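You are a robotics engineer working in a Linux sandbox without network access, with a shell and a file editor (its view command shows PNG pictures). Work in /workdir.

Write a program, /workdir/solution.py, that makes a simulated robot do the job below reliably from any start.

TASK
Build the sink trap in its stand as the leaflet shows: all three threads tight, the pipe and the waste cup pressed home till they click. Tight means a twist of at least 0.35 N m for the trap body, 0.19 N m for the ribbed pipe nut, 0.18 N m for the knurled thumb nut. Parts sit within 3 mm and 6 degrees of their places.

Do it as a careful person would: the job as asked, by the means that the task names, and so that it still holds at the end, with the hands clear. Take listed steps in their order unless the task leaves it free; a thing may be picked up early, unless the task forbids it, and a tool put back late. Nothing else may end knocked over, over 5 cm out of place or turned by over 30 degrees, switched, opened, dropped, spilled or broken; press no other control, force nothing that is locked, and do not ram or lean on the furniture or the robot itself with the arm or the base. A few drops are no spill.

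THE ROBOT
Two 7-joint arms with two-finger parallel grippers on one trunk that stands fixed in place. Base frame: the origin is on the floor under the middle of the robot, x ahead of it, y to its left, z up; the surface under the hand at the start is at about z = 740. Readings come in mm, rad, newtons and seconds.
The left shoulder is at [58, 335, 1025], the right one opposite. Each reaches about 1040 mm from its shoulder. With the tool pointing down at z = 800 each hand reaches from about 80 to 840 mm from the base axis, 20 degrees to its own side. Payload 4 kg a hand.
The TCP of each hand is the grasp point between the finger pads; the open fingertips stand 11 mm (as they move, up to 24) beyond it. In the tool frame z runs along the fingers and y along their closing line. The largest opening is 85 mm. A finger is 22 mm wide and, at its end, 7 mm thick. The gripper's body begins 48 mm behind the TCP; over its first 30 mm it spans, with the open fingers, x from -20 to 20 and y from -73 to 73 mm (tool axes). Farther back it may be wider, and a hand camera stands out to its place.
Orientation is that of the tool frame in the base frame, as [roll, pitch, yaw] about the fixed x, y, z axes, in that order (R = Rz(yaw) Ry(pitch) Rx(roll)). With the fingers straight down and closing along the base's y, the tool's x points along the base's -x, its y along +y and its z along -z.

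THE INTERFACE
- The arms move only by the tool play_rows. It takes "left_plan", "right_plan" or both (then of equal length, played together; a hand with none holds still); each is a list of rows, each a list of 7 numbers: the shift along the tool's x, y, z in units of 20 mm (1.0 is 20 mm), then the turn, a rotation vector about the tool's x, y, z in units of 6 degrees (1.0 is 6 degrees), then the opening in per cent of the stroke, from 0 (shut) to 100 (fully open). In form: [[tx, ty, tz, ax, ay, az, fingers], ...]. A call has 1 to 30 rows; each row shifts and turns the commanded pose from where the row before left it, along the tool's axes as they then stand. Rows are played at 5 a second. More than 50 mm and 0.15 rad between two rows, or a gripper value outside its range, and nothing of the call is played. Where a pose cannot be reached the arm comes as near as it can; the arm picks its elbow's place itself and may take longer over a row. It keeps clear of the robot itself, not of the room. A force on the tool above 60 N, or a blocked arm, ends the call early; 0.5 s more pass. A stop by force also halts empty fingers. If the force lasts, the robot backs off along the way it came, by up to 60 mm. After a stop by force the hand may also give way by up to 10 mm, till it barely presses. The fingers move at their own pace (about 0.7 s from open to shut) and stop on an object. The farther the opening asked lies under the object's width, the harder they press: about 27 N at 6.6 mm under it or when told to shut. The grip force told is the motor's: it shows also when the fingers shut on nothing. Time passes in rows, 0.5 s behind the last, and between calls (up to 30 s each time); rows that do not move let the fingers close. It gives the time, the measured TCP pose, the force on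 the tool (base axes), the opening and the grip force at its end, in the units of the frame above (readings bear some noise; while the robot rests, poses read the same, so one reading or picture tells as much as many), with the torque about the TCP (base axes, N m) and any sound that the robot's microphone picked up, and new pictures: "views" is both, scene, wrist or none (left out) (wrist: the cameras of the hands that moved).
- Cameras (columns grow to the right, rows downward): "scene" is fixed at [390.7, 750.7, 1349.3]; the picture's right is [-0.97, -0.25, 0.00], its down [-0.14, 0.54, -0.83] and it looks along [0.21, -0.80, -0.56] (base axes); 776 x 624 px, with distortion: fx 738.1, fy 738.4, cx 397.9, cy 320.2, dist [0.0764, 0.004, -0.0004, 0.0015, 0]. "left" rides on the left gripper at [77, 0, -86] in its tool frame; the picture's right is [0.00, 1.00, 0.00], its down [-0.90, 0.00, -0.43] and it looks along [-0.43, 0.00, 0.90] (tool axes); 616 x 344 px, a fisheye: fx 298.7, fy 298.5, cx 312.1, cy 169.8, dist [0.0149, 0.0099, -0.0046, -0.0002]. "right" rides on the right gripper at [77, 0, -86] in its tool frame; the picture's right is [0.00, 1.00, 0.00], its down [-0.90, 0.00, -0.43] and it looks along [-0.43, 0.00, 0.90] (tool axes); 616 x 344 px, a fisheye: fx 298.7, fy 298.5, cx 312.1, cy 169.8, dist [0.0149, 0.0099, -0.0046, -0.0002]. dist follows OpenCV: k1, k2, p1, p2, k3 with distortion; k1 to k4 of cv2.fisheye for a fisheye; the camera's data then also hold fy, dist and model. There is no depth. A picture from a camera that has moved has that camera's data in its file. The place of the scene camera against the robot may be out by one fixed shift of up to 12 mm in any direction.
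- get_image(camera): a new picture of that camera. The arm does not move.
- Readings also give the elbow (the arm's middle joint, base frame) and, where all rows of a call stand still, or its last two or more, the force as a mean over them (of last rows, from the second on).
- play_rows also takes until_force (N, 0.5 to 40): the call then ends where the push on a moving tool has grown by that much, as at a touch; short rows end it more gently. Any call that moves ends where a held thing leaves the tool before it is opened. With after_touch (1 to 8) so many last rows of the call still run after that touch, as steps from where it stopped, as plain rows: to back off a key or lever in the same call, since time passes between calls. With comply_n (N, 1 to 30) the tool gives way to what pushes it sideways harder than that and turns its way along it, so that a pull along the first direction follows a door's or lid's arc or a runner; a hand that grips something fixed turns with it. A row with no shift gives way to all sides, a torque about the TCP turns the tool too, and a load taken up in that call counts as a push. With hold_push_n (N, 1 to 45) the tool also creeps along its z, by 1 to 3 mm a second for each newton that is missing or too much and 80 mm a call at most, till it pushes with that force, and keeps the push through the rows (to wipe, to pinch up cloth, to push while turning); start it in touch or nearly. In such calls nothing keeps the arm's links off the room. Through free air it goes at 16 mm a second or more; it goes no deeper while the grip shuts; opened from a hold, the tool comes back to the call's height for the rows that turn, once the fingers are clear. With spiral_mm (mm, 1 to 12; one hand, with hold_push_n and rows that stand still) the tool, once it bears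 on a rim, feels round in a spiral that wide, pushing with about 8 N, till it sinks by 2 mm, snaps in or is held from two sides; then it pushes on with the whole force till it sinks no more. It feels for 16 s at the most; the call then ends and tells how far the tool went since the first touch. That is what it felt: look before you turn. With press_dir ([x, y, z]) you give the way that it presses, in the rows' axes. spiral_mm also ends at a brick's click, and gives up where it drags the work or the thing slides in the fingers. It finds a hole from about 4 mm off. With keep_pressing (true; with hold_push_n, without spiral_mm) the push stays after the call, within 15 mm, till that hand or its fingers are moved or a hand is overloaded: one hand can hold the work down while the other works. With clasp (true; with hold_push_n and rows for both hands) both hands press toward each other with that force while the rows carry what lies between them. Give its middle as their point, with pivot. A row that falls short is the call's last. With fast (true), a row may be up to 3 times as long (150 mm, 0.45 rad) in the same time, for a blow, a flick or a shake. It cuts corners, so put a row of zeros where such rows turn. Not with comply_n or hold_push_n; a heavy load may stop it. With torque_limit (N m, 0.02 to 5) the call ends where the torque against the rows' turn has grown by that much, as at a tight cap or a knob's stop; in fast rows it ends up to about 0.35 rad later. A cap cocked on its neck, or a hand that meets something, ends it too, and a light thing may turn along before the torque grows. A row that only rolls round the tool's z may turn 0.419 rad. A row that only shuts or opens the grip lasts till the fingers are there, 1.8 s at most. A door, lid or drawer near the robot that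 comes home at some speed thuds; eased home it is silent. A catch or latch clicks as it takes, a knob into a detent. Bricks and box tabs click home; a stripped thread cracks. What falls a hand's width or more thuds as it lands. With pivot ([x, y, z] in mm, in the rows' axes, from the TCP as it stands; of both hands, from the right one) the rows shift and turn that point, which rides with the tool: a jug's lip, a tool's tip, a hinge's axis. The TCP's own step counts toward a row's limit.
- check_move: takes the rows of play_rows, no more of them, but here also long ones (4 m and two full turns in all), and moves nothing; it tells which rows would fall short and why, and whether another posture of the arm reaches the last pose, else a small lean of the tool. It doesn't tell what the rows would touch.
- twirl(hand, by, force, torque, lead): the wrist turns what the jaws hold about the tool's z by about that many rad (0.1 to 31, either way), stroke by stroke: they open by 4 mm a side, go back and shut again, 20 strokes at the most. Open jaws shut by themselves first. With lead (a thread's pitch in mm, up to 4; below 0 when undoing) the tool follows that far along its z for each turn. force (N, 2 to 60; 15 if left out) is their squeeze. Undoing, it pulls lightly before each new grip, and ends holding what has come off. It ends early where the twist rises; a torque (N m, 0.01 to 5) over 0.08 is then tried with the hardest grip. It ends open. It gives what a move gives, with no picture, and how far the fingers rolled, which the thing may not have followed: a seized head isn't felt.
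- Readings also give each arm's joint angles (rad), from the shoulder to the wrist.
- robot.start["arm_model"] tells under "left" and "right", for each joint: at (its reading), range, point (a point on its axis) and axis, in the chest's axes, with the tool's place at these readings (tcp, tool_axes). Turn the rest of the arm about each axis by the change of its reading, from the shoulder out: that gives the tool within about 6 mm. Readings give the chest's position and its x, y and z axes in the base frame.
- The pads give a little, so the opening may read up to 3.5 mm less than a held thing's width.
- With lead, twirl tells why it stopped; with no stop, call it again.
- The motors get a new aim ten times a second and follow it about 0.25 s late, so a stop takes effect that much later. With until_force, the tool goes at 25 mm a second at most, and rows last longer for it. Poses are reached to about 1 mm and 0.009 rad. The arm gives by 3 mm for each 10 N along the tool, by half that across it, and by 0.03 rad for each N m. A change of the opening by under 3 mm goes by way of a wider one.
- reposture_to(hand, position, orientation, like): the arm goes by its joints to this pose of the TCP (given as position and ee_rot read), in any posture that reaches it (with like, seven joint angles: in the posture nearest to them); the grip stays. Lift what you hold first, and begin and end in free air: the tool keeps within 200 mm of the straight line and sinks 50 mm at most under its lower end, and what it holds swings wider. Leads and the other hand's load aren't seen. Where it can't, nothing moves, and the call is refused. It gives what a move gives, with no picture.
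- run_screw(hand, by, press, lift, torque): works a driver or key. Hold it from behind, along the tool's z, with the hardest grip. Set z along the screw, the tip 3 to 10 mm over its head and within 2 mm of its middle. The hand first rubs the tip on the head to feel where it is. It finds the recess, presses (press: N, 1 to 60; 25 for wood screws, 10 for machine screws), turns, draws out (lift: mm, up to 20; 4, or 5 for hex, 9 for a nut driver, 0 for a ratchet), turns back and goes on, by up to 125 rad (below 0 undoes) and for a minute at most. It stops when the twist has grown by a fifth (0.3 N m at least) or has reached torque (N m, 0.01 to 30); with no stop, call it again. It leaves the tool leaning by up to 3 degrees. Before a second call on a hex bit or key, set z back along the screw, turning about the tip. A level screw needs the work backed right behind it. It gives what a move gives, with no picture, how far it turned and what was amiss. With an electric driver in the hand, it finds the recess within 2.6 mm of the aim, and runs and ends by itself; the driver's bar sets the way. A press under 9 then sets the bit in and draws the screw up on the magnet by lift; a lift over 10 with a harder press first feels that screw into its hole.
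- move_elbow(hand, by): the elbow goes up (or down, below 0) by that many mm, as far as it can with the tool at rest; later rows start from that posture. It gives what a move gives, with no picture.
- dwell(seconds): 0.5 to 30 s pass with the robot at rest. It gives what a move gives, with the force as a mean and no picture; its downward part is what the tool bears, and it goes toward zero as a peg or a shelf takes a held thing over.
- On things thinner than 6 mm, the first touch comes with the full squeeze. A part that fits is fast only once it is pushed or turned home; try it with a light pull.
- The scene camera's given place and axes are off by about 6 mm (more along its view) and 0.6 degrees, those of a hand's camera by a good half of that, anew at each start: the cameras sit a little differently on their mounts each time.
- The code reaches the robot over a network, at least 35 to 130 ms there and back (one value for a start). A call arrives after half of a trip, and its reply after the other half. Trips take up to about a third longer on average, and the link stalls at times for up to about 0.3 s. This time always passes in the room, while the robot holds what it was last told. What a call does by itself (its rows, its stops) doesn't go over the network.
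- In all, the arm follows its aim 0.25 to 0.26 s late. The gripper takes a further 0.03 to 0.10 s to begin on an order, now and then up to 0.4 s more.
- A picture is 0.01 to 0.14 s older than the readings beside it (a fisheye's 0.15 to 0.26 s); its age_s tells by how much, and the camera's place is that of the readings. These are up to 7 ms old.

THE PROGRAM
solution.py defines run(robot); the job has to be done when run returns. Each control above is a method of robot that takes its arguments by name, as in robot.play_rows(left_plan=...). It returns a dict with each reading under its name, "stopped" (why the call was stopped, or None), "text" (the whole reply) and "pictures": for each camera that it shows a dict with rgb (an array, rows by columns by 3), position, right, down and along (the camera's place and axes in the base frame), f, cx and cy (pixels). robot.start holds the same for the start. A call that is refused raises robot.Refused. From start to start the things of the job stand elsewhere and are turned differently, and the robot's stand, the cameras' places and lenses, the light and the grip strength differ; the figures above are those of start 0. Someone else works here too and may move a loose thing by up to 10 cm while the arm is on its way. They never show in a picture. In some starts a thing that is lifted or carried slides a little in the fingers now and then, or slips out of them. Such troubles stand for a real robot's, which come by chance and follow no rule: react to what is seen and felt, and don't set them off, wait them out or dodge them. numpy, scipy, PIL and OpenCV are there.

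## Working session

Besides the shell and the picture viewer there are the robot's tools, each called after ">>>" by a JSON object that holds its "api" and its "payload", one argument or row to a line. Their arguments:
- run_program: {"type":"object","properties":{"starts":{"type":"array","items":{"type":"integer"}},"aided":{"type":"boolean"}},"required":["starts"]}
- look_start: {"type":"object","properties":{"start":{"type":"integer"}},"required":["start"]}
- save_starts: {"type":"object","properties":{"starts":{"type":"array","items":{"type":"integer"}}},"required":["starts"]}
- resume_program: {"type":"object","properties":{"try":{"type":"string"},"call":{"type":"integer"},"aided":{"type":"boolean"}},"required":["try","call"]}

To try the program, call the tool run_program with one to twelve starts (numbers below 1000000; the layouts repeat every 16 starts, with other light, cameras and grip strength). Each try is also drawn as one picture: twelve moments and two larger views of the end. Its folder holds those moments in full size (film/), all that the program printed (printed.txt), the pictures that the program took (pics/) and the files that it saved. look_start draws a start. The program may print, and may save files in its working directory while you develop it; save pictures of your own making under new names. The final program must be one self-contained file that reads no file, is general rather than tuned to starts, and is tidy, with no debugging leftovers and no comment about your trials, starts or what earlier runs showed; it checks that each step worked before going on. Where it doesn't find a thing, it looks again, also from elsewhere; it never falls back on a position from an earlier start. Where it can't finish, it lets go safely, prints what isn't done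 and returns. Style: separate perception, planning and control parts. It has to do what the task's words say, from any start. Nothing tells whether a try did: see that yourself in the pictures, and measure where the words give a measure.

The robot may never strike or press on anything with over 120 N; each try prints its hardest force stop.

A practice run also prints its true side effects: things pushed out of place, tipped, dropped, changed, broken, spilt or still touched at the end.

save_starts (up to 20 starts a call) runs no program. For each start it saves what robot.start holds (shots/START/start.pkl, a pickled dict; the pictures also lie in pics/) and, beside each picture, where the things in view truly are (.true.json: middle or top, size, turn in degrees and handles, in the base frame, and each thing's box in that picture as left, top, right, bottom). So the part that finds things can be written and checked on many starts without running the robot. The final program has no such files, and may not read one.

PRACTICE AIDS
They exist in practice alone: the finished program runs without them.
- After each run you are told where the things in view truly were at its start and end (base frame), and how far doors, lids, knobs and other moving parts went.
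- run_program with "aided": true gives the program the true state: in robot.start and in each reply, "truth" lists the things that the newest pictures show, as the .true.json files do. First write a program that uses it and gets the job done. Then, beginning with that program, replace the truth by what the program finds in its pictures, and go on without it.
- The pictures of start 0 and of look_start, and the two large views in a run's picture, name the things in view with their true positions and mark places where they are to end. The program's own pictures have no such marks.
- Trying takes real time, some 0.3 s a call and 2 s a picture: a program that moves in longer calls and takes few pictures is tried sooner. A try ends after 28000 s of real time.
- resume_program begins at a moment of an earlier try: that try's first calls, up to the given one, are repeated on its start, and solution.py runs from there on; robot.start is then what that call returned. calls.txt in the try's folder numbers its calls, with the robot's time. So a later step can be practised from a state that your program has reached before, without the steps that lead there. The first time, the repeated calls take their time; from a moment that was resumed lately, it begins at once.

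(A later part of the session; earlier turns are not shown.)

View /workdir/w/all0.png

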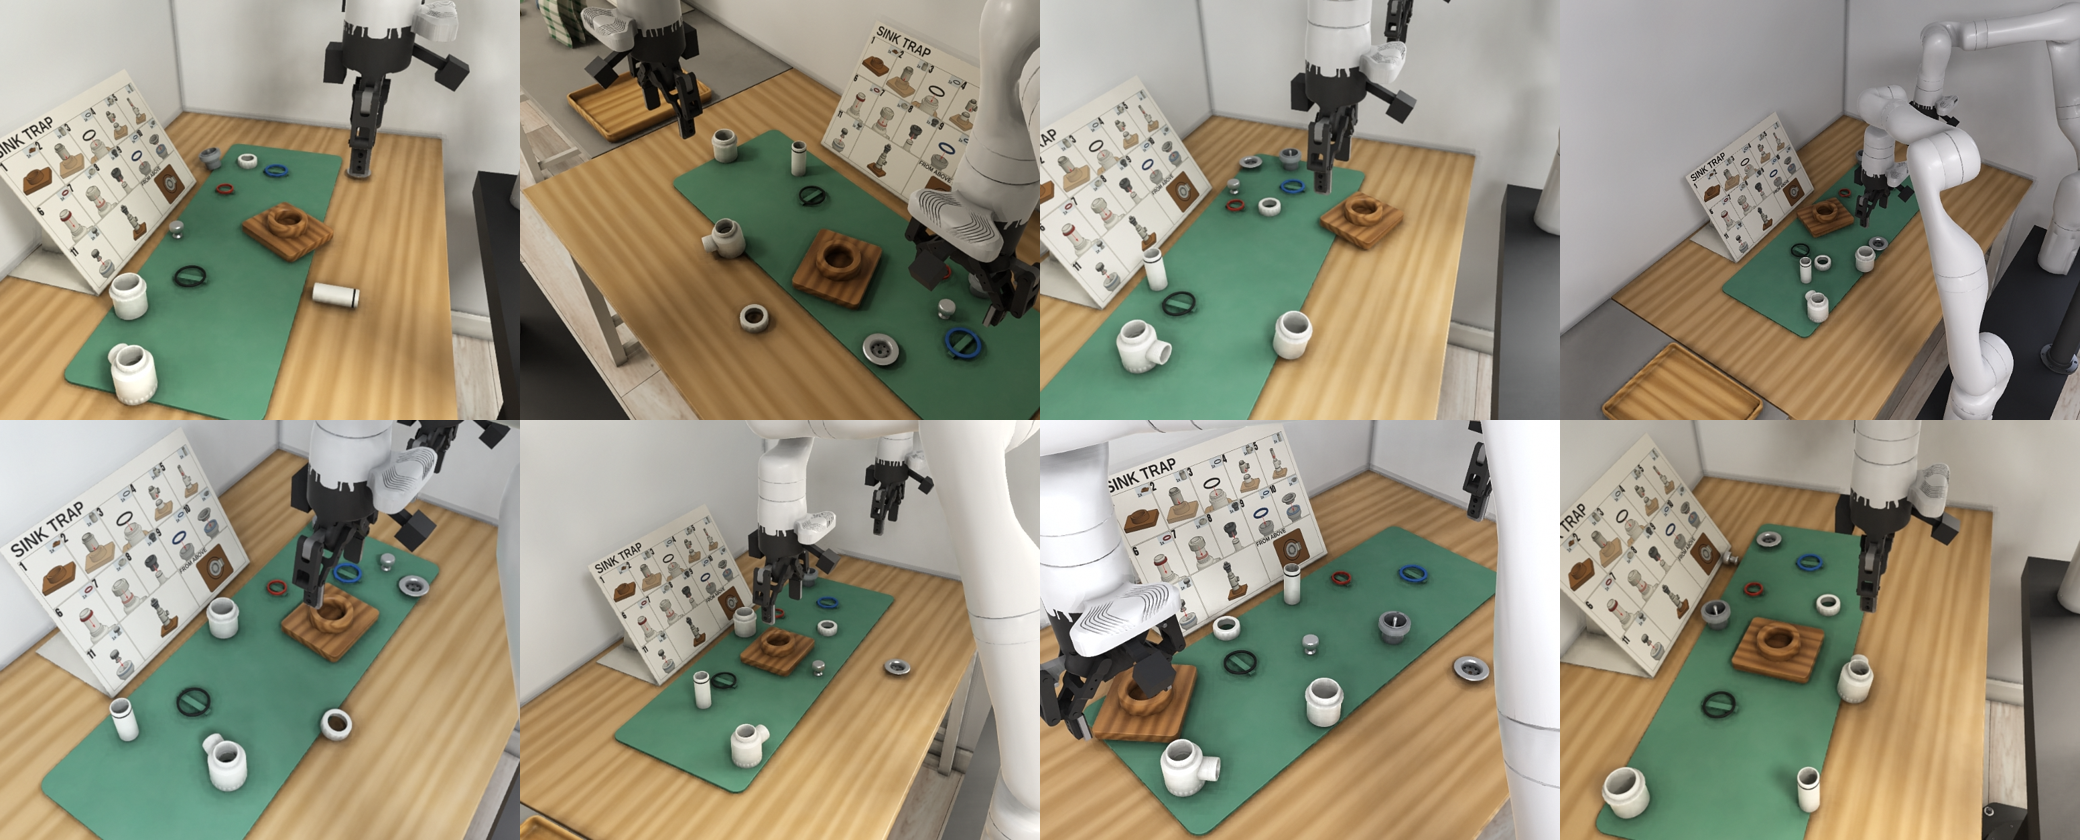

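View /workdir/w/all1.png

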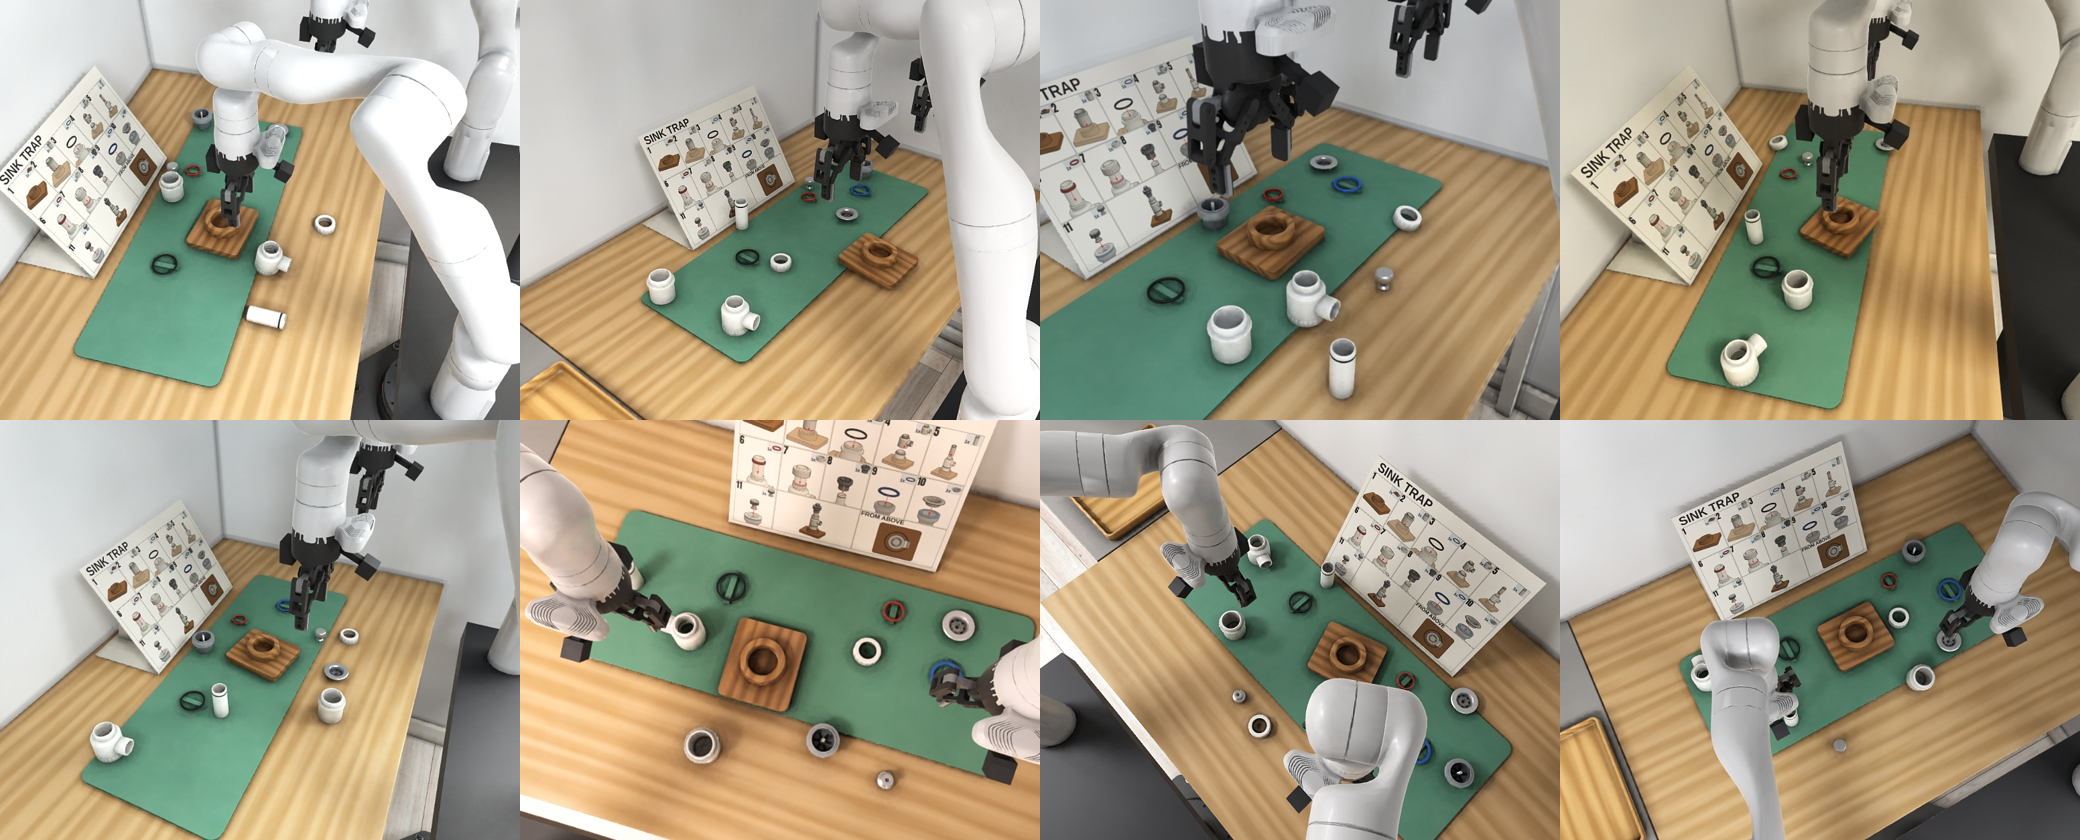

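```bash
cd /workdir; cat > w/tab.py <<'E'
import json,glob,collections
T=collections.defaultdict(dict)
for i in range(16):
    for c in ('scene','left','right'):
        for t in json.load(open(f'shots/{i}/pics/000_{c}.true.json'))['things']:
            T[t['name']][i]=t
for n,d in T.items():
    print(n)
    for i in range(16):
        if i in d:
            t=d[i]; print('  ',i,t['centre'],t['size'],'yaw',t['yaw'],'tilt',t['tilt'],t['foot_top_z'],{k:v for k,v in t.items() if k not in('name','centre','size','yaw','tilt','foot_top_z','box')} or '')
        else: print('  ',i,'--')
E
python3 w/tab.py
```

```text
trap stand
   0 [565.0, -65.0, 769.0] [150.0, 130.0, 44.0] yaw -33.0 tilt 0 [747.0, 791.0] 
   1 [605.0, 41.0, 769.0] [150.0, 130.0, 44.0] yaw 24.0 tilt 0 [747.0, 791.0] 
   2 [459.0, -188.0, 766.0] [150.0, 130.0, 44.0] yaw 70.0 tilt 3 [739.0, 792.0] 
   3 [729.0, -98.0, 769.0] [150.0, 130.0, 44.0] yaw 64.0 tilt 0 [747.0, 791.0] 
   4 [559.0, -164.0, 769.0] [150.0, 130.0, 44.0] yaw 84.0 tilt 0 [747.0, 791.0] 
   5 [655.0, -40.0, 769.0] [150.0, 130.0, 44.0] yaw -90.0 tilt 0 [747.0, 791.0] 
   6 [742.0, 282.0, 769.0] [150.0, 130.0, 44.0] yaw -49.0 tilt 0 [747.0, 791.0] 
   7 [640.0, -32.0, 769.0] [150.0, 130.0, 44.0] yaw 178.0 tilt 0 [747.0, 791.0] 
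   8 [608.0, 34.0, 769.0] [150.0, 130.0, 44.0] yaw -95.0 tilt 0 [747.0, 791.0] 
   9 [451.0, -63.0, 766.0] [150.0, 130.0, 44.0] yaw 178.0 tilt 3 [740.0, 792.0] 
   10 [653.0, 26.0, 769.0] [150.0, 130.0, 44.0] yaw 91.0 tilt 0 [747.0, 791.0] 
   11 [526.0, 17.0, 769.0] [150.0, 130.0, 44.0] yaw -110.0 tilt 0 [747.0, 791.0] 
   12 [623.0, -88.0, 769.0] [150.0, 130.0, 44.0] yaw 171.0 tilt 0 [747.0, 791.0] 
   13 [527.0, 66.0, 769.0] [150.0, 130.0, 44.0] yaw 1.0 tilt 0 [747.0, 791.0] 
   14 [637.0, -10.0, 769.0] [150.0, 130.0, 44.0] yaw -70.0 tilt 0 [747.0, 791.0] 
   15 [605.0, -40.0, 769.0] [150.0, 130.0, 44.0] yaw -90.0 tilt 0 [747.0, 791.0] 
trap bowl
   0 [773.0, 216.0, 778.0] [59.0, 59.0, 62.0] yaw 50.0 tilt 0 [747.0, 809.0] 
   1 [649.0, 457.0, 778.0] [59.0, 59.0, 62.0] yaw -68.0 tilt 0 [747.0, 809.0] 
   2 [484.0, 186.0, 775.0] [59.0, 59.0, 62.0] yaw 117.0 tilt 12 [737.0, 814.0] 
   3 [512.0, 8.0, 778.0] [59.0, 59.0, 62.0] yaw -11.0 tilt 0 [747.0, 809.0] 
   4 [720.0, -40.0, 778.0] [59.0, 59.0, 62.0] yaw 6.0 tilt 0 [747.0, 809.0] 
   5 [776.0, -82.0, 778.0] [59.0, 59.0, 62.0] yaw 4.0 tilt 0 [747.0, 809.0] 
   6 [527.0, 98.0, 778.0] [59.0, 59.0, 62.0] yaw -43.0 tilt 0 [747.0, 809.0] 
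   7 [771.0, 318.0, 778.0] [59.0, 59.0, 62.0] yaw 145.0 tilt 0 [747.0, 809.0] 
   8 [768.0, -50.0, 778.0] [59.0, 59.0, 62.0] yaw -131.0 tilt 0 [747.0, 809.0] 
   9 [766.0, 333.0, 778.0] [59.0, 59.0, 62.0] yaw -170.0 tilt 0 [747.0, 809.0] 
   10 [546.0, 242.0, 778.0] [59.0, 59.0, 62.0] yaw -179.0 tilt 0 [747.0, 809.0] 
   11 [570.0, 227.0, 778.0] [59.0, 59.0, 62.0] yaw -16.0 tilt 0 [747.0, 809.0] 
   12 [410.0, 17.0, 771.0] [59.0, 59.0, 62.0] yaw -147.0 tilt 0 [740.0, 802.0] 
   13 [355.0, 122.0, 771.0] [59.0, 59.0, 62.0] yaw 161.0 tilt 0 [740.0, 802.0] 
   14 [492.0, 228.0, 778.0] [59.0, 59.0, 62.0] yaw -117.0 tilt 0 [747.0, 809.0] 
   15 [436.0, -116.0, 776.0] [59.0, 59.0, 62.0] yaw -113.0 tilt 13 [737.0, 815.0] 
bowl seal
   0 [705.0, 120.0, 756.0] [58.0, 58.0, 4.0] yaw -90.0 tilt 0 [754.0, 758.0] 
   1 [705.0, 220.0, 756.0] [58.0, 58.0, 4.0] yaw -90.0 tilt 0 [754.0, 758.0] 
   2 [705.0, 170.0, 756.0] [58.0, 58.0, 4.0] yaw -90.0 tilt 0 [754.0, 758.0] 
   3 [705.0, 70.0, 756.0] [58.0, 58.0, 4.0] yaw -90.0 tilt 0 [754.0, 758.0] 
   4 [657.0, 128.0, 756.0] [58.0, 58.0, 4.0] yaw -91.0 tilt 0 [754.0, 758.0] 
   5 [705.0, 120.0, 756.0] [58.0, 58.0, 4.0] yaw -90.0 tilt 0 [754.0, 758.0] 
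   6 [705.0, 120.0, 756.0] [58.0, 58.0, 4.0] yaw -90.0 tilt 0 [754.0, 758.0] 
   7 [705.0, 120.0, 756.0] [58.0, 58.0, 4.0] yaw -90.0 tilt 0 [754.0, 758.0] 
   8 [705.0, 170.0, 756.0] [58.0, 58.0, 4.0] yaw -90.0 tilt 0 [754.0, 758.0] 
   9 [705.0, 120.0, 756.0] [58.0, 58.0, 4.0] yaw -90.0 tilt 0 [754.0, 758.0] 
   10 [705.0, 220.0, 756.0] [58.0, 58.0, 4.0] yaw -90.0 tilt 0 [754.0, 758.0] 
   11 [655.0, 170.0, 756.0] [58.0, 58.0, 4.0] yaw -90.0 tilt 0 [754.0, 758.0] 
   12 [705.0, 120.0, 756.0] [58.0, 58.0, 4.0] yaw -90.0 tilt 0 [754.0, 758.0] 
   13 [655.0, 170.0, 756.0] [58.0, 58.0, 4.0] yaw -90.0 tilt 0 [754.0, 758.0] 
   14 [655.0, 170.0, 756.0] [58.0, 58.0, 4.0] yaw -90.0 tilt 0 [754.0, 758.0] 
   15 [655.0, 120.0, 756.0] [58.0, 58.0, 4.0] yaw -90.0 tilt 0 [754.0, 758.0] 
pipe seal
   0 [745.0, -190.0, 757.0] [39.0, 39.0, 6.0] yaw -90.0 tilt 0 [754.0, 760.0] 
   1 [745.0, -90.0, 757.0] [39.0, 39.0, 6.0] yaw -90.0 tilt 0 [754.0, 760.0] 
   2 [745.0, -140.0, 757.0] [39.0, 39.0, 6.0] yaw -90.0 tilt 0 [754.0, 760.0] 
   3 [745.0, -240.0, 757.0] [39.0, 39.0, 6.0] yaw -90.0 tilt 0 [754.0, 760.0] 
   4 [693.0, -183.0, 757.0] [39.0, 39.0, 6.0] yaw -91.0 tilt 0 [754.0, 760.0] 
   5 [745.0, -190.0, 757.0] [39.0, 39.0, 6.0] yaw -90.0 tilt 0 [754.0, 760.0] 
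   6 [745.0, -190.0, 757.0] [39.0, 39.0, 6.0] yaw -90.0 tilt 0 [754.0, 760.0] 
   7 [745.0, -190.0, 757.0] [39.0, 39.0, 6.0] yaw -90.0 tilt 0 [754.0, 760.0] 
   8 [745.0, -140.0, 757.0] [39.0, 39.0, 6.0] yaw -90.0 tilt 0 [754.0, 760.0] 
   9 [745.0, -190.0, 757.0] [39.0, 39.0, 6.0] yaw -90.0 tilt 0 [754.0, 760.0] 
   10 [745.0, -90.0, 757.0] [39.0, 39.0, 6.0] yaw -90.0 tilt 0 [754.0, 760.0] 
   11 [695.0, -140.0, 757.0] [39.0, 39.0, 6.0] yaw -90.0 tilt 0 [754.0, 760.0] 
   12 [745.0, -190.0, 757.0] [39.0, 39.0, 6.0] yaw -90.0 tilt 0 [754.0, 760.0] 
   13 [695.0, -140.0, 757.0] [39.0, 39.0, 6.0] yaw -90.0 tilt 0 [754.0, 760.0] 
   14 [695.0, -140.0, 757.0] [39.0, 39.0, 6.0] yaw -90.0 tilt 0 [754.0, 760.0] 
   15 [695.0, -190.0, 757.0] [39.0, 39.0, 6.0] yaw -90.0 tilt 0 [754.0, 760.0] 
sink gasket
   0 [650.0, -310.0, 756.0] [58.0, 58.0, 4.0] yaw -90.0 tilt 0 [754.0, 758.0] 
   1 [650.0, -210.0, 756.0] [58.0, 58.0, 4.0] yaw -90.0 tilt 0 [754.0, 758.0] 
   2 [650.0, -260.0, 756.0] [58.0, 58.0, 4.0] yaw -90.0 tilt 0 [754.0, 758.0] 
   3 [650.0, -360.0, 756.0] [58.0, 58.0, 4.0] yaw -90.0 tilt 0 [754.0, 758.0] 
   4 [597.0, -302.0, 756.0] [58.0, 58.0, 4.0] yaw -91.0 tilt 0 [754.0, 758.0] 
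   5 [650.0, -310.0, 756.0] [58.0, 58.0, 4.0] yaw -90.0 tilt 0 [754.0, 758.0] 
   6 [650.0, -310.0, 756.0] [58.0, 58.0, 4.0] yaw -90.0 tilt 0 [754.0, 758.0] 
   7 [650.0, -310.0, 756.0] [58.0, 58.0, 4.0] yaw -90.0 tilt 0 [754.0, 758.0] 
   8 [650.0, -260.0, 756.0] [58.0, 58.0, 4.0] yaw -90.0 tilt 0 [754.0, 758.0] 
   9 [650.0, -310.0, 756.0] [58.0, 58.0, 4.0] yaw -90.0 tilt 0 [754.0, 758.0] 
   10 [650.0, -210.0, 756.0] [58.0, 58.0, 4.0] yaw -90.0 tilt 0 [754.0, 758.0] 
   11 [600.0, -260.0, 756.0] [58.0, 58.0, 4.0] yaw -90.0 tilt 0 [754.0, 758.0] 
   12 [650.0, -310.0, 756.0] [58.0, 58.0, 4.0] yaw -90.0 tilt 0 [754.0, 758.0] 
   13 [600.0, -260.0, 756.0] [58.0, 58.0, 4.0] yaw -90.0 tilt 0 [754.0, 758.0] 
   14 [600.0, -260.0, 756.0] [58.0, 58.0, 4.0] yaw -90.0 tilt 0 [754.0, 758.0] 
   15 [600.0, -310.0, 756.0] [58.0, 58.0, 4.0] yaw -90.0 tilt 0 [754.0, 758.0] 
steel waste flange
   0 [450.0, -363.0, 748.0] [59.0, 59.0, 15.0] yaw 76.0 tilt 0 [740.0, 755.0] 
   1 [534.0, -130.0, 754.0] [59.0, 59.0, 15.0] yaw -126.0 tilt 0 [747.0, 762.0] 
   2 [792.0, -329.0, 754.0] [59.0, 59.0, 15.0] yaw 7.0 tilt 0 [747.0, 762.0] 
   3 [522.0, -88.0, 754.0] [59.0, 59.0, 15.0] yaw 153.0 tilt 0 [747.0, 762.0] 
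   4 [467.0, -339.0, 754.0] [59.0, 59.0, 15.0] yaw -104.0 tilt 0 [747.0, 762.0] 
   5 [382.0, -124.0, 748.0] [59.0, 59.0, 15.0] yaw -56.0 tilt 0 [740.0, 755.0] 
   6 [413.0, -157.0, 748.0] [59.0, 59.0, 15.0] yaw -102.0 tilt 0 [740.0, 755.0] 
   7 [766.0, -369.0, 754.0] [59.0, 59.0, 15.0] yaw 118.0 tilt 0 [747.0, 762.0] 
   8 [566.0, -354.0, 754.0] [59.0, 59.0, 15.0] yaw -167.0 tilt 0 [747.0, 762.0] 
   9 [613.0, -179.0, 754.0] [59.0, 59.0, 15.0] yaw -116.0 tilt 0 [747.0, 762.0] 
   10 [737.0, -251.0, 754.0] [59.0, 59.0, 15.0] yaw -72.0 tilt 0 [747.0, 762.0] 
   11 [461.0, -322.0, 754.0] [59.0, 59.0, 15.0] yaw -160.0 tilt 0 [747.0, 762.0] 
   12 [434.0, -109.0, 748.0] [59.0, 59.0, 15.0] yaw 103.0 tilt 0 [740.0, 755.0] 
   13 [701.0, -261.0, 754.0] [59.0, 59.0, 15.0] yaw -85.0 tilt 0 [747.0, 762.0] 
   14 [756.0, -259.0, 754.0] [59.0, 59.0, 15.0] yaw -99.0 tilt 0 [747.0, 762.0] 
   15 [487.0, -233.0, 754.0] [59.0, 59.0, 15.0] yaw 119.0 tilt 0 [747.0, 762.0] 
trap body
   0 [698.0, 350.0, 781.0] [78.0, 57.0, 68.0] yaw -34.0 tilt 0 [747.0, 815.0] 
   1 [474.0, 228.0, 777.0] [78.0, 57.0, 68.0] yaw 156.0 tilt 10 [735.0, 819.0] 
   2 [693.0, 287.0, 781.0] [78.0, 57.0, 68.0] yaw 179.0 tilt 0 [747.0, 815.0] 
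   3 [531.0, 230.0, 781.0] [78.0, 57.0, 68.0] yaw -29.0 tilt 0 [747.0, 815.0] 
   4 [540.0, 193.0, 781.0] [78.0, 57.0, 68.0] yaw -22.0 tilt 0 [747.0, 815.0] 
   5 [536.0, 277.0, 781.0] [78.0, 57.0, 68.0] yaw -100.0 tilt 0 [747.0, 815.0] 
   6 [578.0, 319.0, 781.0] [78.0, 57.0, 68.0] yaw -141.0 tilt 0 [747.0, 815.0] 
   7 [478.0, 16.0, 778.0] [78.0, 57.0, 68.0] yaw -88.0 tilt 9 [740.0, 816.0] 
   8 [466.0, 109.0, 776.0] [78.0, 57.0, 68.0] yaw 172.0 tilt 9 [736.0, 816.0] 
   9 [569.0, 299.0, 781.0] [78.0, 57.0, 68.0] yaw -170.0 tilt 0 [747.0, 815.0] 
   10 [495.0, 123.0, 781.0] [78.0, 57.0, 68.0] yaw -176.0 tilt 0 [747.0, 815.0] 
   11 [623.0, 380.0, 781.0] [78.0, 57.0, 68.0] yaw -116.0 tilt 0 [747.0, 815.0] 
   12 [780.0, 294.0, 781.0] [78.0, 57.0, 68.0] yaw -174.0 tilt 0 [747.0, 815.0] 
   13 [544.0, 224.0, 781.0] [78.0, 57.0, 68.0] yaw 86.0 tilt 0 [747.0, 815.0] 
   14 [667.0, 331.0, 781.0] [78.0, 57.0, 68.0] yaw -108.0 tilt 0 [747.0, 815.0] 
   15 [692.0, 323.0, 781.0] [78.0, 57.0, 68.0] yaw -4.0 tilt 0 [747.0, 815.0] 
inlet pipe
   0 [439.0, 100.0, 755.0] [32.0, 30.0, 78.0] yaw -89.0 tilt 90 [733.0, 777.0] 
   1 [740.0, 303.0, 786.0] [32.0, 30.0, 78.0] yaw -132.0 tilt 0 [747.0, 825.0] 
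   2 [771.0, 134.0, 786.0] [32.0, 30.0, 78.0] yaw 50.0 tilt 0 [747.0, 825.0] 
   3 [624.0, 151.0, 786.0] [32.0, 30.0, 78.0] yaw -46.0 tilt 0 [747.0, 825.0] 
   4 [710.0, 230.0, 786.0] [32.0, 30.0, 78.0] yaw -153.0 tilt 0 [747.0, 825.0] 
   5 [702.0, 201.0, 786.0] [32.0, 30.0, 78.0] yaw -158.0 tilt 0 [747.0, 825.0] 
   6 [773.0, -74.0, 786.0] [32.0, 30.0, 78.0] yaw 17.0 tilt 0 [747.0, 825.0] 
   7 [505.0, 259.0, 786.0] [32.0, 30.0, 78.0] yaw -21.0 tilt 0 [747.0, 825.0] 
   8 [447.0, 249.0, 755.0] [32.0, 30.0, 78.0] yaw 88.0 tilt 90 [733.0, 777.0] 
   9 [807.0, 23.0, 786.0] [32.0, 30.0, 78.0] yaw 100.0 tilt 0 [747.0, 825.0] 
   10 [390.0, 202.0, 779.0] [32.0, 30.0, 78.0] yaw 89.0 tilt 0 [740.0, 818.0] 
   11 [705.0, 92.0, 786.0] [32.0, 30.0, 78.0] yaw -176.0 tilt 0 [747.0, 825.0] 
   12 [632.0, 117.0, 786.0] [32.0, 30.0, 78.0] yaw 137.0 tilt 0 [747.0, 825.0] 
   13 [614.0, 351.0, 786.0] [32.0, 30.0, 78.0] yaw -24.0 tilt 0 [747.0, 825.0] 
   14 [742.0, 167.0, 786.0] [32.0, 30.0, 78.0] yaw -89.0 tilt 0 [747.0, 825.0] 
   15 [500.0, 192.0, 786.0] [32.0, 30.0, 78.0] yaw -94.0 tilt 0 [747.0, 825.0] 
ribbed pipe nut
   0 [734.0, -337.0, 756.0] [49.0, 49.0, 19.0] yaw -82.0 tilt 0 [747.0, 766.0] 
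   1 [416.0, 60.0, 749.0] [49.0, 49.0, 19.0] yaw 8.0 tilt 0 [740.0, 759.0] 
   2 [669.0, -160.0, 756.0] [49.0, 49.0, 19.0] yaw 93.0 tilt 0 [747.0, 766.0] 
   3 [618.0, 75.0, 756.0] [49.0, 49.0, 19.0] yaw 80.0 tilt 0 [747.0, 766.0] 
   4 [435.0, 28.0, 754.0] [49.0, 49.0, 19.0] yaw 168.0 tilt 11 [739.0, 768.0] 
   5 [594.0, -190.0, 756.0] [49.0, 49.0, 19.0] yaw 18.0 tilt 0 [747.0, 766.0] 
   6 [791.0, 79.0, 756.0] [49.0, 49.0, 19.0] yaw 134.0 tilt 0 [747.0, 766.0] 
   7 [576.0, -178.0, 756.0] [49.0, 49.0, 19.0] yaw -101.0 tilt 0 [747.0, 766.0] 
   8 [374.0, -43.0, 749.0] [49.0, 49.0, 19.0] yaw -57.0 tilt 0 [740.0, 759.0] 
   9 [628.0, 88.0, 756.0] [49.0, 49.0, 19.0] yaw 64.0 tilt 0 [747.0, 766.0] 
   10 [496.0, -176.0, 756.0] [49.0, 49.0, 19.0] yaw -69.0 tilt 16 [738.0, 774.0] 
   11 [763.0, -271.0, 756.0] [49.0, 49.0, 19.0] yaw -30.0 tilt 17 [737.0, 775.0] 
   12 [444.0, -255.0, 749.0] [49.0, 49.0, 19.0] yaw 131.0 tilt 0 [740.0, 759.0] 
   13 [605.0, -111.0, 756.0] [49.0, 49.0, 19.0] yaw 156.0 tilt 0 [747.0, 766.0] 
   14 [384.0, 13.0, 749.0] [49.0, 49.0, 19.0] yaw 30.0 tilt 0 [740.0, 759.0] 
   15 [597.0, -158.0, 756.0] [49.0, 49.0, 19.0] yaw -84.0 tilt 0 [747.0, 766.0] 
waste cup
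   0 [822.0, -306.0, 768.0] [57.0, 57.0, 48.0] yaw 94.0 tilt 16 [737.0, 800.0] 
   1 [773.0, -163.0, 771.0] [57.0, 57.0, 48.0] yaw 122.0 tilt 0 [747.0, 795.0] 
   2 [693.0, -358.0, 771.0] [57.0, 57.0, 48.0] yaw -171.0 tilt 0 [747.0, 795.0] 
   3 [792.0, -435.0, 771.0] [57.0, 57.0, 48.0] yaw -132.0 tilt 0 [747.0, 795.0] 
   4 [705.0, -390.0, 771.0] [57.0, 57.0, 48.0] yaw -22.0 tilt 0 [747.0, 795.0] 
   5 [754.0, -395.0, 771.0] [57.0, 57.0, 48.0] yaw -102.0 tilt 0 [747.0, 795.0] 
   6 [563.0, -129.0, 771.0] [57.0, 57.0, 48.0] yaw 76.0 tilt 0 [747.0, 795.0] 
   7 [786.0, -81.0, 771.0] [57.0, 57.0, 48.0] yaw -24.0 tilt 0 [747.0, 795.0] 
   8 [786.0, -338.0, 771.0] [57.0, 57.0, 48.0] yaw 90.0 tilt 0 [747.0, 795.0] 
   9 [696.0, -398.0, 771.0] [57.0, 57.0, 48.0] yaw -16.0 tilt 0 [747.0, 795.0] 
   10 [778.0, 40.0, 771.0] [57.0, 57.0, 48.0] yaw -128.0 tilt 0 [747.0, 795.0] 
   11 [606.0, -356.0, 771.0] [57.0, 57.0, 48.0] yaw -157.0 tilt 0 [747.0, 795.0] 
   12 [777.0, -52.0, 771.0] [57.0, 57.0, 48.0] yaw 40.0 tilt 0 [747.0, 795.0] 
   13 [424.0, -75.0, 764.0] [57.0, 57.0, 48.0] yaw 34.0 tilt 0 [740.0, 788.0] 
   14 [622.0, -347.0, 771.0] [57.0, 57.0, 48.0] yaw -46.0 tilt 0 [747.0, 795.0] 
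   15 [729.0, -281.0, 771.0] [57.0, 57.0, 48.0] yaw 146.0 tilt 0 [747.0, 795.0] 
knurled thumb nut
   0 [783.0, 1.0, 762.0] [28.0, 28.0, 31.0] yaw 110.0 tilt 0 [747.0, 778.0] 
   1 [677.0, -153.0, 762.0] [28.0, 28.0, 31.0] yaw -1.0 tilt 0 [747.0, 778.0] 
   2 [778.0, -201.0, 762.0] [28.0, 28.0, 31.0] yaw 53.0 tilt 0 [747.0, 778.0] 
   3 [708.0, -429.0, 762.0] [28.0, 28.0, 31.0] yaw 36.0 tilt 0 [747.0, 778.0] 
   4 [541.0, -368.0, 762.0] [28.0, 28.0, 31.0] yaw 70.0 tilt 0 [747.0, 778.0] 
   5 [534.0, -15.0, 762.0] [28.0, 28.0, 31.0] yaw -167.0 tilt 0 [747.0, 778.0] 
   6 [644.0, 7.0, 762.0] [28.0, 28.0, 31.0] yaw -114.0 tilt 0 [747.0, 778.0] 
   7 [832.0, -283.0, 753.0] [28.0, 28.0, 31.0] yaw 83.0 tilt 78 [731.0, 775.0] 
   8 [796.0, -126.0, 762.0] [28.0, 28.0, 31.0] yaw 13.0 tilt 0 [747.0, 778.0] 
   9 [781.0, -243.0, 762.0] [28.0, 28.0, 31.0] yaw -25.0 tilt 0 [747.0, 778.0] 
   10 [445.0, -3.0, 756.0] [28.0, 28.0, 31.0] yaw 139.0 tilt 0 [740.0, 771.0] 
   11 [659.0, -203.0, 762.0] [28.0, 28.0, 31.0] yaw 100.0 tilt 0 [747.0, 778.0] 
   12 [512.0, -213.0, 762.0] [28.0, 28.0, 31.0] yaw 175.0 tilt 0 [747.0, 778.0] 
   13 [392.0, -197.0, 755.0] [28.0, 28.0, 31.0] yaw -59.0 tilt 180 [740.0, 771.0] 
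   14 [394.0, 96.0, 755.0] [28.0, 28.0, 31.0] yaw -122.0 tilt 180 [740.0, 771.0] 
   15 [391.0, 124.0, 756.0] [28.0, 28.0, 31.0] yaw -60.0 tilt 0 [740.0, 771.0] 
green drying board
   0 [655.0, -40.0, 747.0] [820.0, 310.0, 14.0] yaw -90.0 tilt 0 [740.0, 754.0] 
   1 --
   2 [655.0, 10.0, 747.0] [820.0, 310.0, 14.0] yaw -90.0 tilt 0 [740.0, 754.0] 
   3 [655.0, -90.0, 747.0] [820.0, 310.0, 14.0] yaw -90.0 tilt 0 [740.0, 754.0] 
   4 [605.0, -32.0, 747.0] [820.0, 310.0, 14.0] yaw -91.0 tilt 0 [740.0, 754.0] 
   5 [655.0, -40.0, 747.0] [820.0, 310.0, 14.0] yaw -90.0 tilt 0 [740.0, 754.0] 
   6 [655.0, -40.0, 747.0] [820.0, 310.0, 14.0] yaw -90.0 tilt 0 [740.0, 754.0] 
   7 [655.0, -40.0, 747.0] [820.0, 310.0, 14.0] yaw -90.0 tilt 0 [740.0, 754.0] 
   8 [655.0, 10.0, 747.0] [820.0, 310.0, 14.0] yaw -90.0 tilt 0 [740.0, 754.0] 
   9 [655.0, -40.0, 747.0] [820.0, 310.0, 14.0] yaw -90.0 tilt 0 [740.0, 754.0] 
   10 [655.0, 60.0, 747.0] [820.0, 310.0, 14.0] yaw -90.0 tilt 0 [740.0, 754.0] 
   11 [605.0, 10.0, 747.0] [820.0, 310.0, 14.0] yaw -90.0 tilt 0 [740.0, 754.0] 
   12 [655.0, -40.0, 747.0] [820.0, 310.0, 14.0] yaw -90.0 tilt 0 [740.0, 754.0] 
   13 [605.0, 10.0, 747.0] [820.0, 310.0, 14.0] yaw -90.0 tilt 0 [740.0, 754.0] 
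   14 [605.0, 10.0, 747.0] [820.0, 310.0, 14.0] yaw -90.0 tilt 0 [740.0, 754.0] 
   15 [605.0, -40.0, 747.0] [820.0, 310.0, 14.0] yaw -90.0 tilt 0 [740.0, 754.0] 
linen tray
   0 --
   1 --
   2 --
   3 --
   4 --
   5 --
   6 [620.0, 690.0, 754.0] [225.0, 305.0, 28.0] yaw -90.0 tilt 0 [740.0, 768.0] 
   7 --
   8 --
   9 --
   10 --
   11 --
   12 --
   13 --
   14 --
   15 --
```

```bash
cd /workdir; python3 -c "
from PIL import Image
im=Image.open('shots/13/pics/000_scene.png').crop((300,0,720,240)).resize((1680,960),Image.LANCZOS); im.save('w/a.png')
im=Image.open('shots/4/pics/000_scene.png').crop((0,0,400,420)).resize((1400,1470),Image.LANCZOS); im.save('w/b.png')
"
```

```text
(no output)
```

View /workdir/w/a.png

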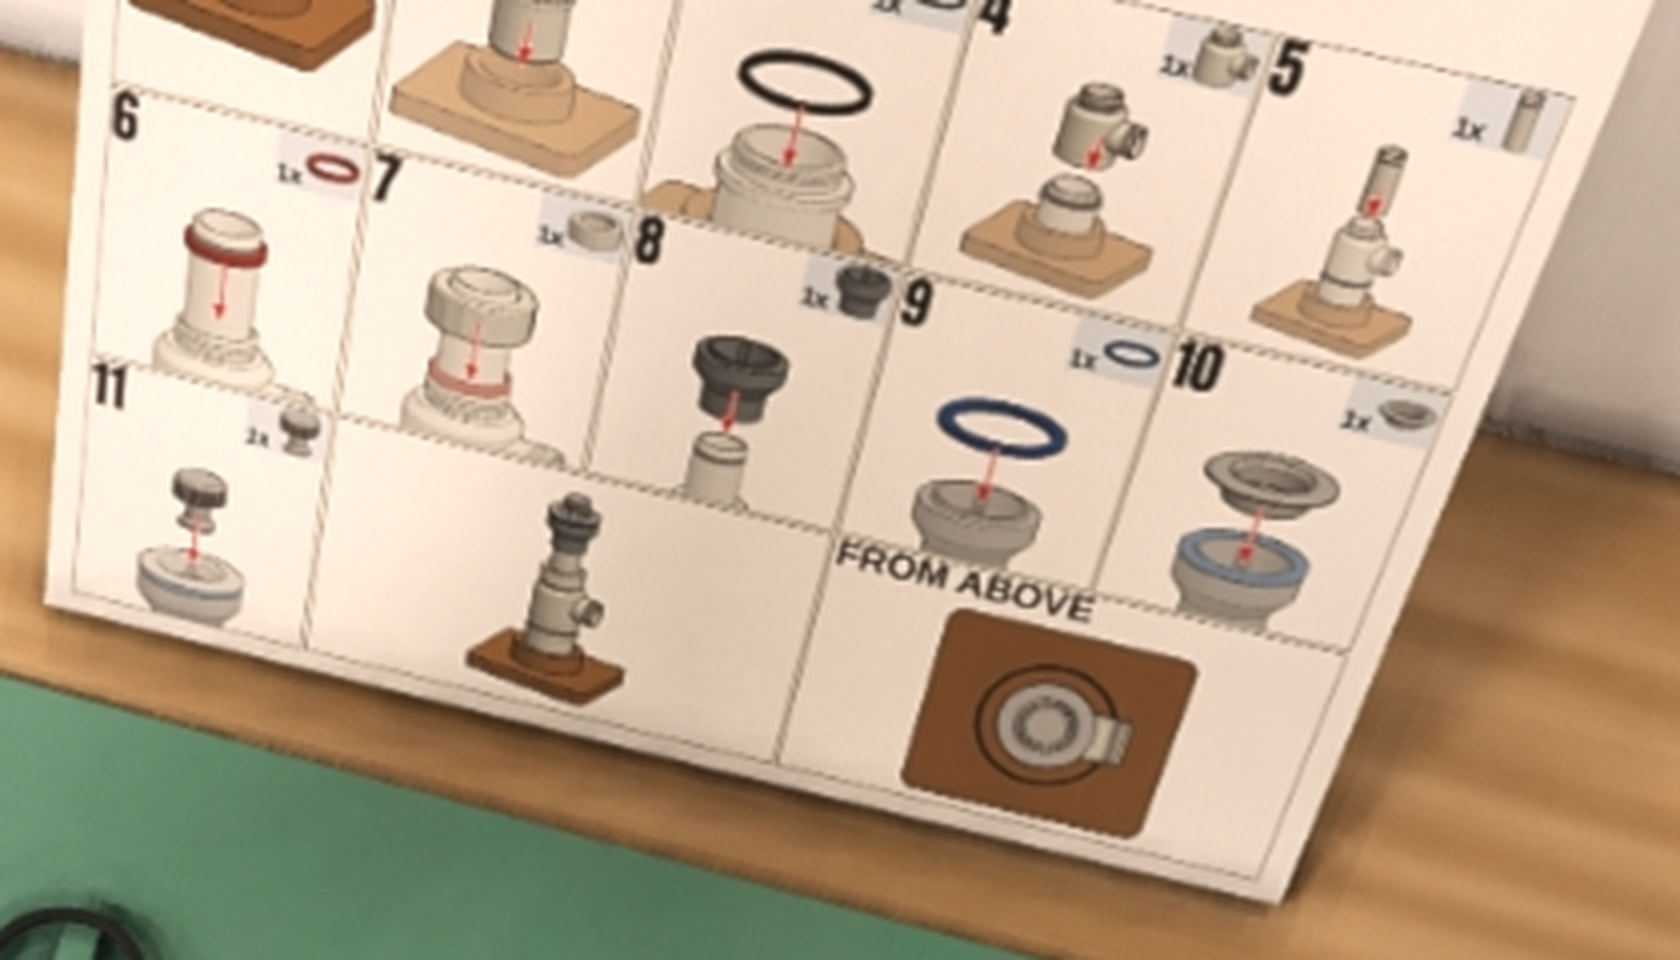

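View /workdir/w/b.png

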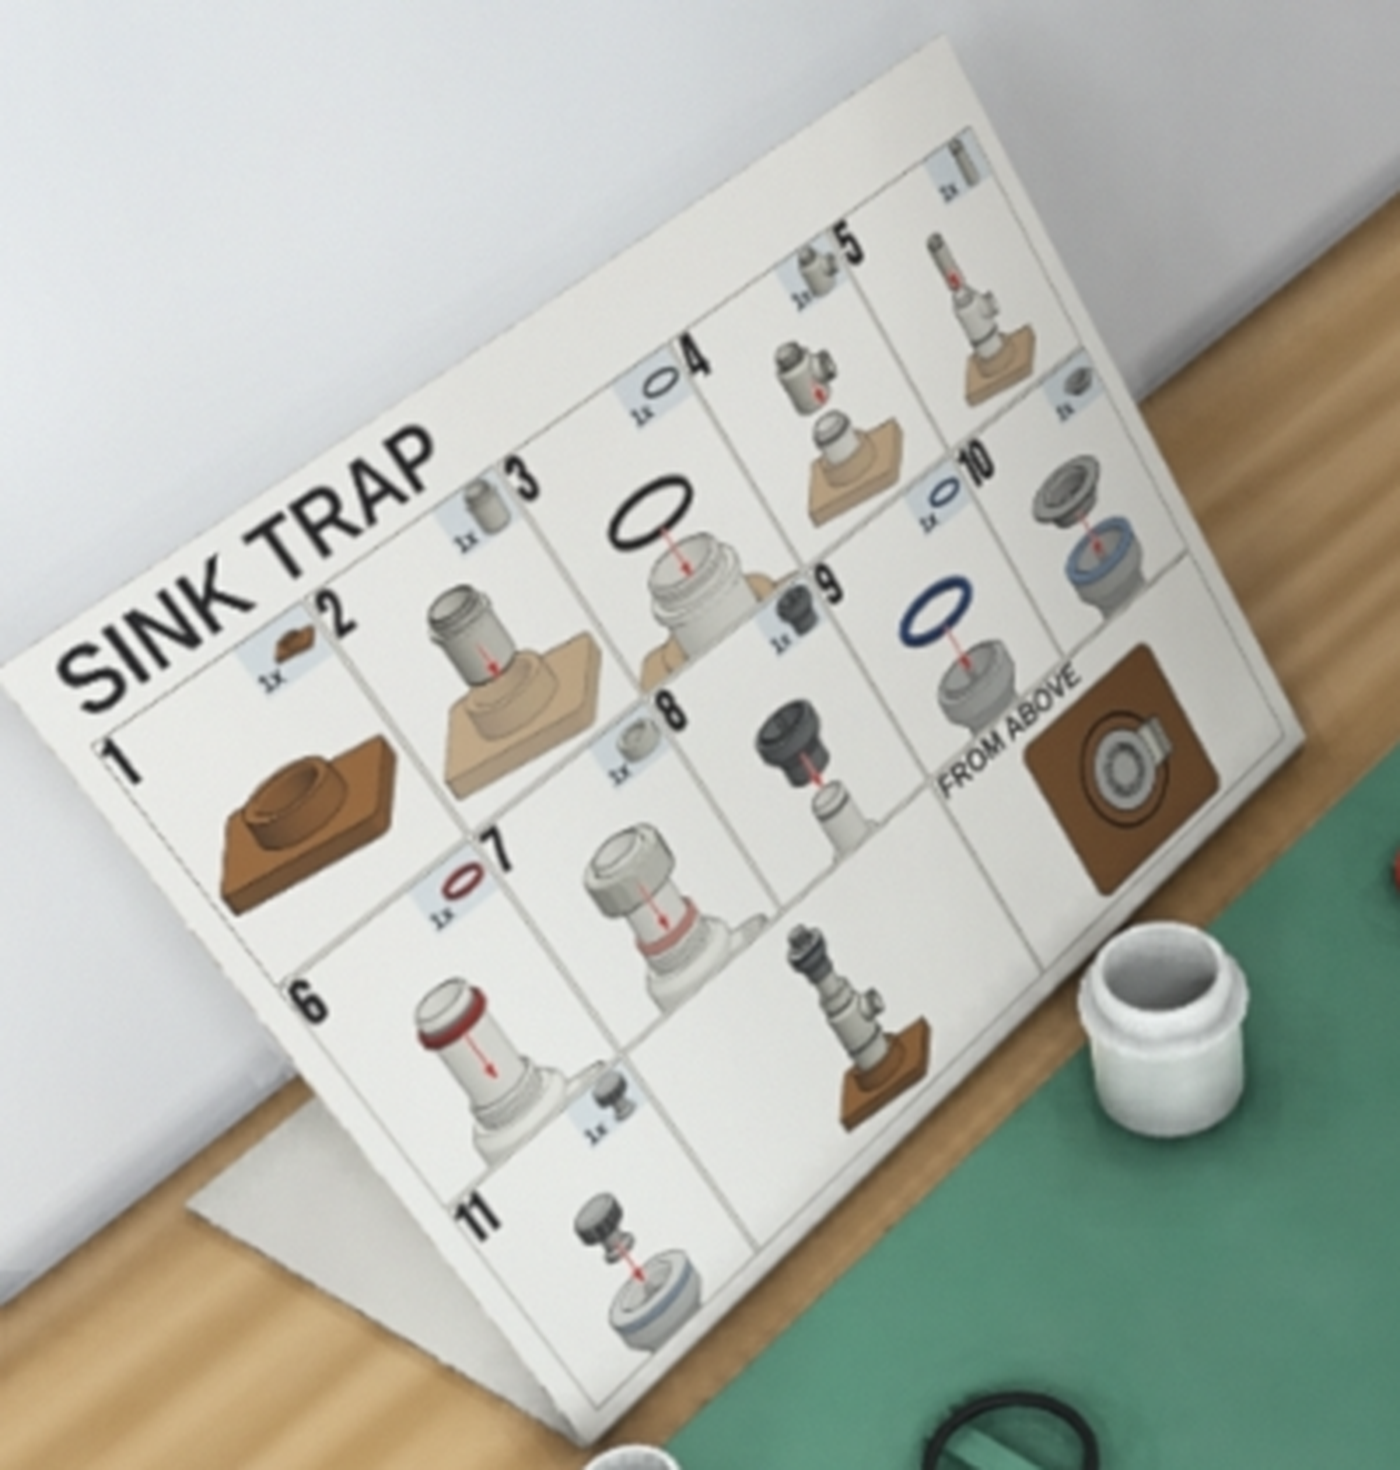

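```bash
cd /workdir; mkdir -p dev; cat > dev/cam.py <<'E'
import numpy as np, json, cv2
class Cam:
    def __init__(s,d,rgb=None):
        s.p=np.array(d['position'],float); s.R=np.array([d['right'],d['down'],d['along']],float).T
        u,_,vt=np.linalg.svd(s.R); s.R=u@vt
        s.fx=d['f']; s.fy=d.get('fy',d['f']); s.cx=d['cx']; s.cy=d['cy']; s.dist=np.array(d.get('dist',[0]*5),float); s.model=d.get('model')
        s.rgb=rgb if rgb is not None else d.get('rgb')
        s.K=np.array([[s.fx,0,s.cx],[0,s.fy,s.cy],[0,0,1]])
    @staticmethod
    def load(png):
        return Cam(json.load(open(png[:-4]+'.json')),cv2.imread(png)[:,:,::-1].copy())
    def proj(s,P):
        P=np.asarray(P,float); q=(P-s.p)@s.R
        if s.model=='fisheye':
            r=np.hypot(q[...,0],q[...,1])+1e-12; th=np.arctan2(r,q[...,2]); k=s.dist; t2=th*th
            d=th*(1+t2*(k[0]+t2*(k[1]+t2*(k[2]+t2*k[3]))))/r
            return np.stack([s.cx+s.fx*d*q[...,0],s.cy+s.fy*d*q[...,1]],-1)
        x=q[...,0]/q[...,2];y=q[...,1]/q[...,2];r2=x*x+y*y;k1,k2,p1,p2,k3=s.dist
        g=1+r2*(k1+r2*(k2+r2*k3))
        return np.stack([s.cx+s.fx*(x*g+2*p1*x*y+p2*(r2+2*x*x)),s.cy+s.fy*(y*g+p1*(r2+2*y*y)+2*p2*x*y)],-1)
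    def ray(s,uv):
        uv=np.asarray(uv,float).reshape(-1,1,2)
        n=(cv2.fisheye.undistortPoints(uv,s.K,s.dist) if s.model=='fisheye' else cv2.undistortPoints(uv,s.K,s.dist)).reshape(-1,2)
        d=np.c_[n,np.ones(len(n))]@s.R.T
        return d/np.linalg.norm(d,axis=1,keepdims=True)
    def onz(s,uv,z):
        d=s.ray(uv); return s.p+d*((z-s.p[2])/d[:,2:3])
E
python3 -c "
import sys; sys.path.insert(0,'dev')
from cam import *
c=Cam.load('shots/4/pics/000_scene.png')
b=c.onz([[583/3.5,1440/3.5],[1303/3.5,742/3.5],[187/3.5,1205/3.5]],740); print(b)
for uv,y in (([0,665/3.5],b[0,1]),([945/3.5,37/3.5],b[1,1])):
    d=c.ray(uv)[0]; print(c.p+d*(y-c.p[1])/d[1])
c=Cam.load('shots/13/pics/000_scene.png')
print(c.onz([[300+47/4,603/4],[300+1280/4,903/4]],740))
"

```

```text
[[ 778.60949789  184.12857919  740.        ]
 [ 779.15843102 -227.90448609  740.        ]
 [ 962.54636009  187.84481282  740.        ]]
[ 922.74611378  184.12857919 1000.26116055]
[ 927.08734232 -227.90448609  996.97126376]
[[ 796.43366661  216.14688147  740.        ]
 [ 801.77937761 -202.69311468  740.        ]]
```

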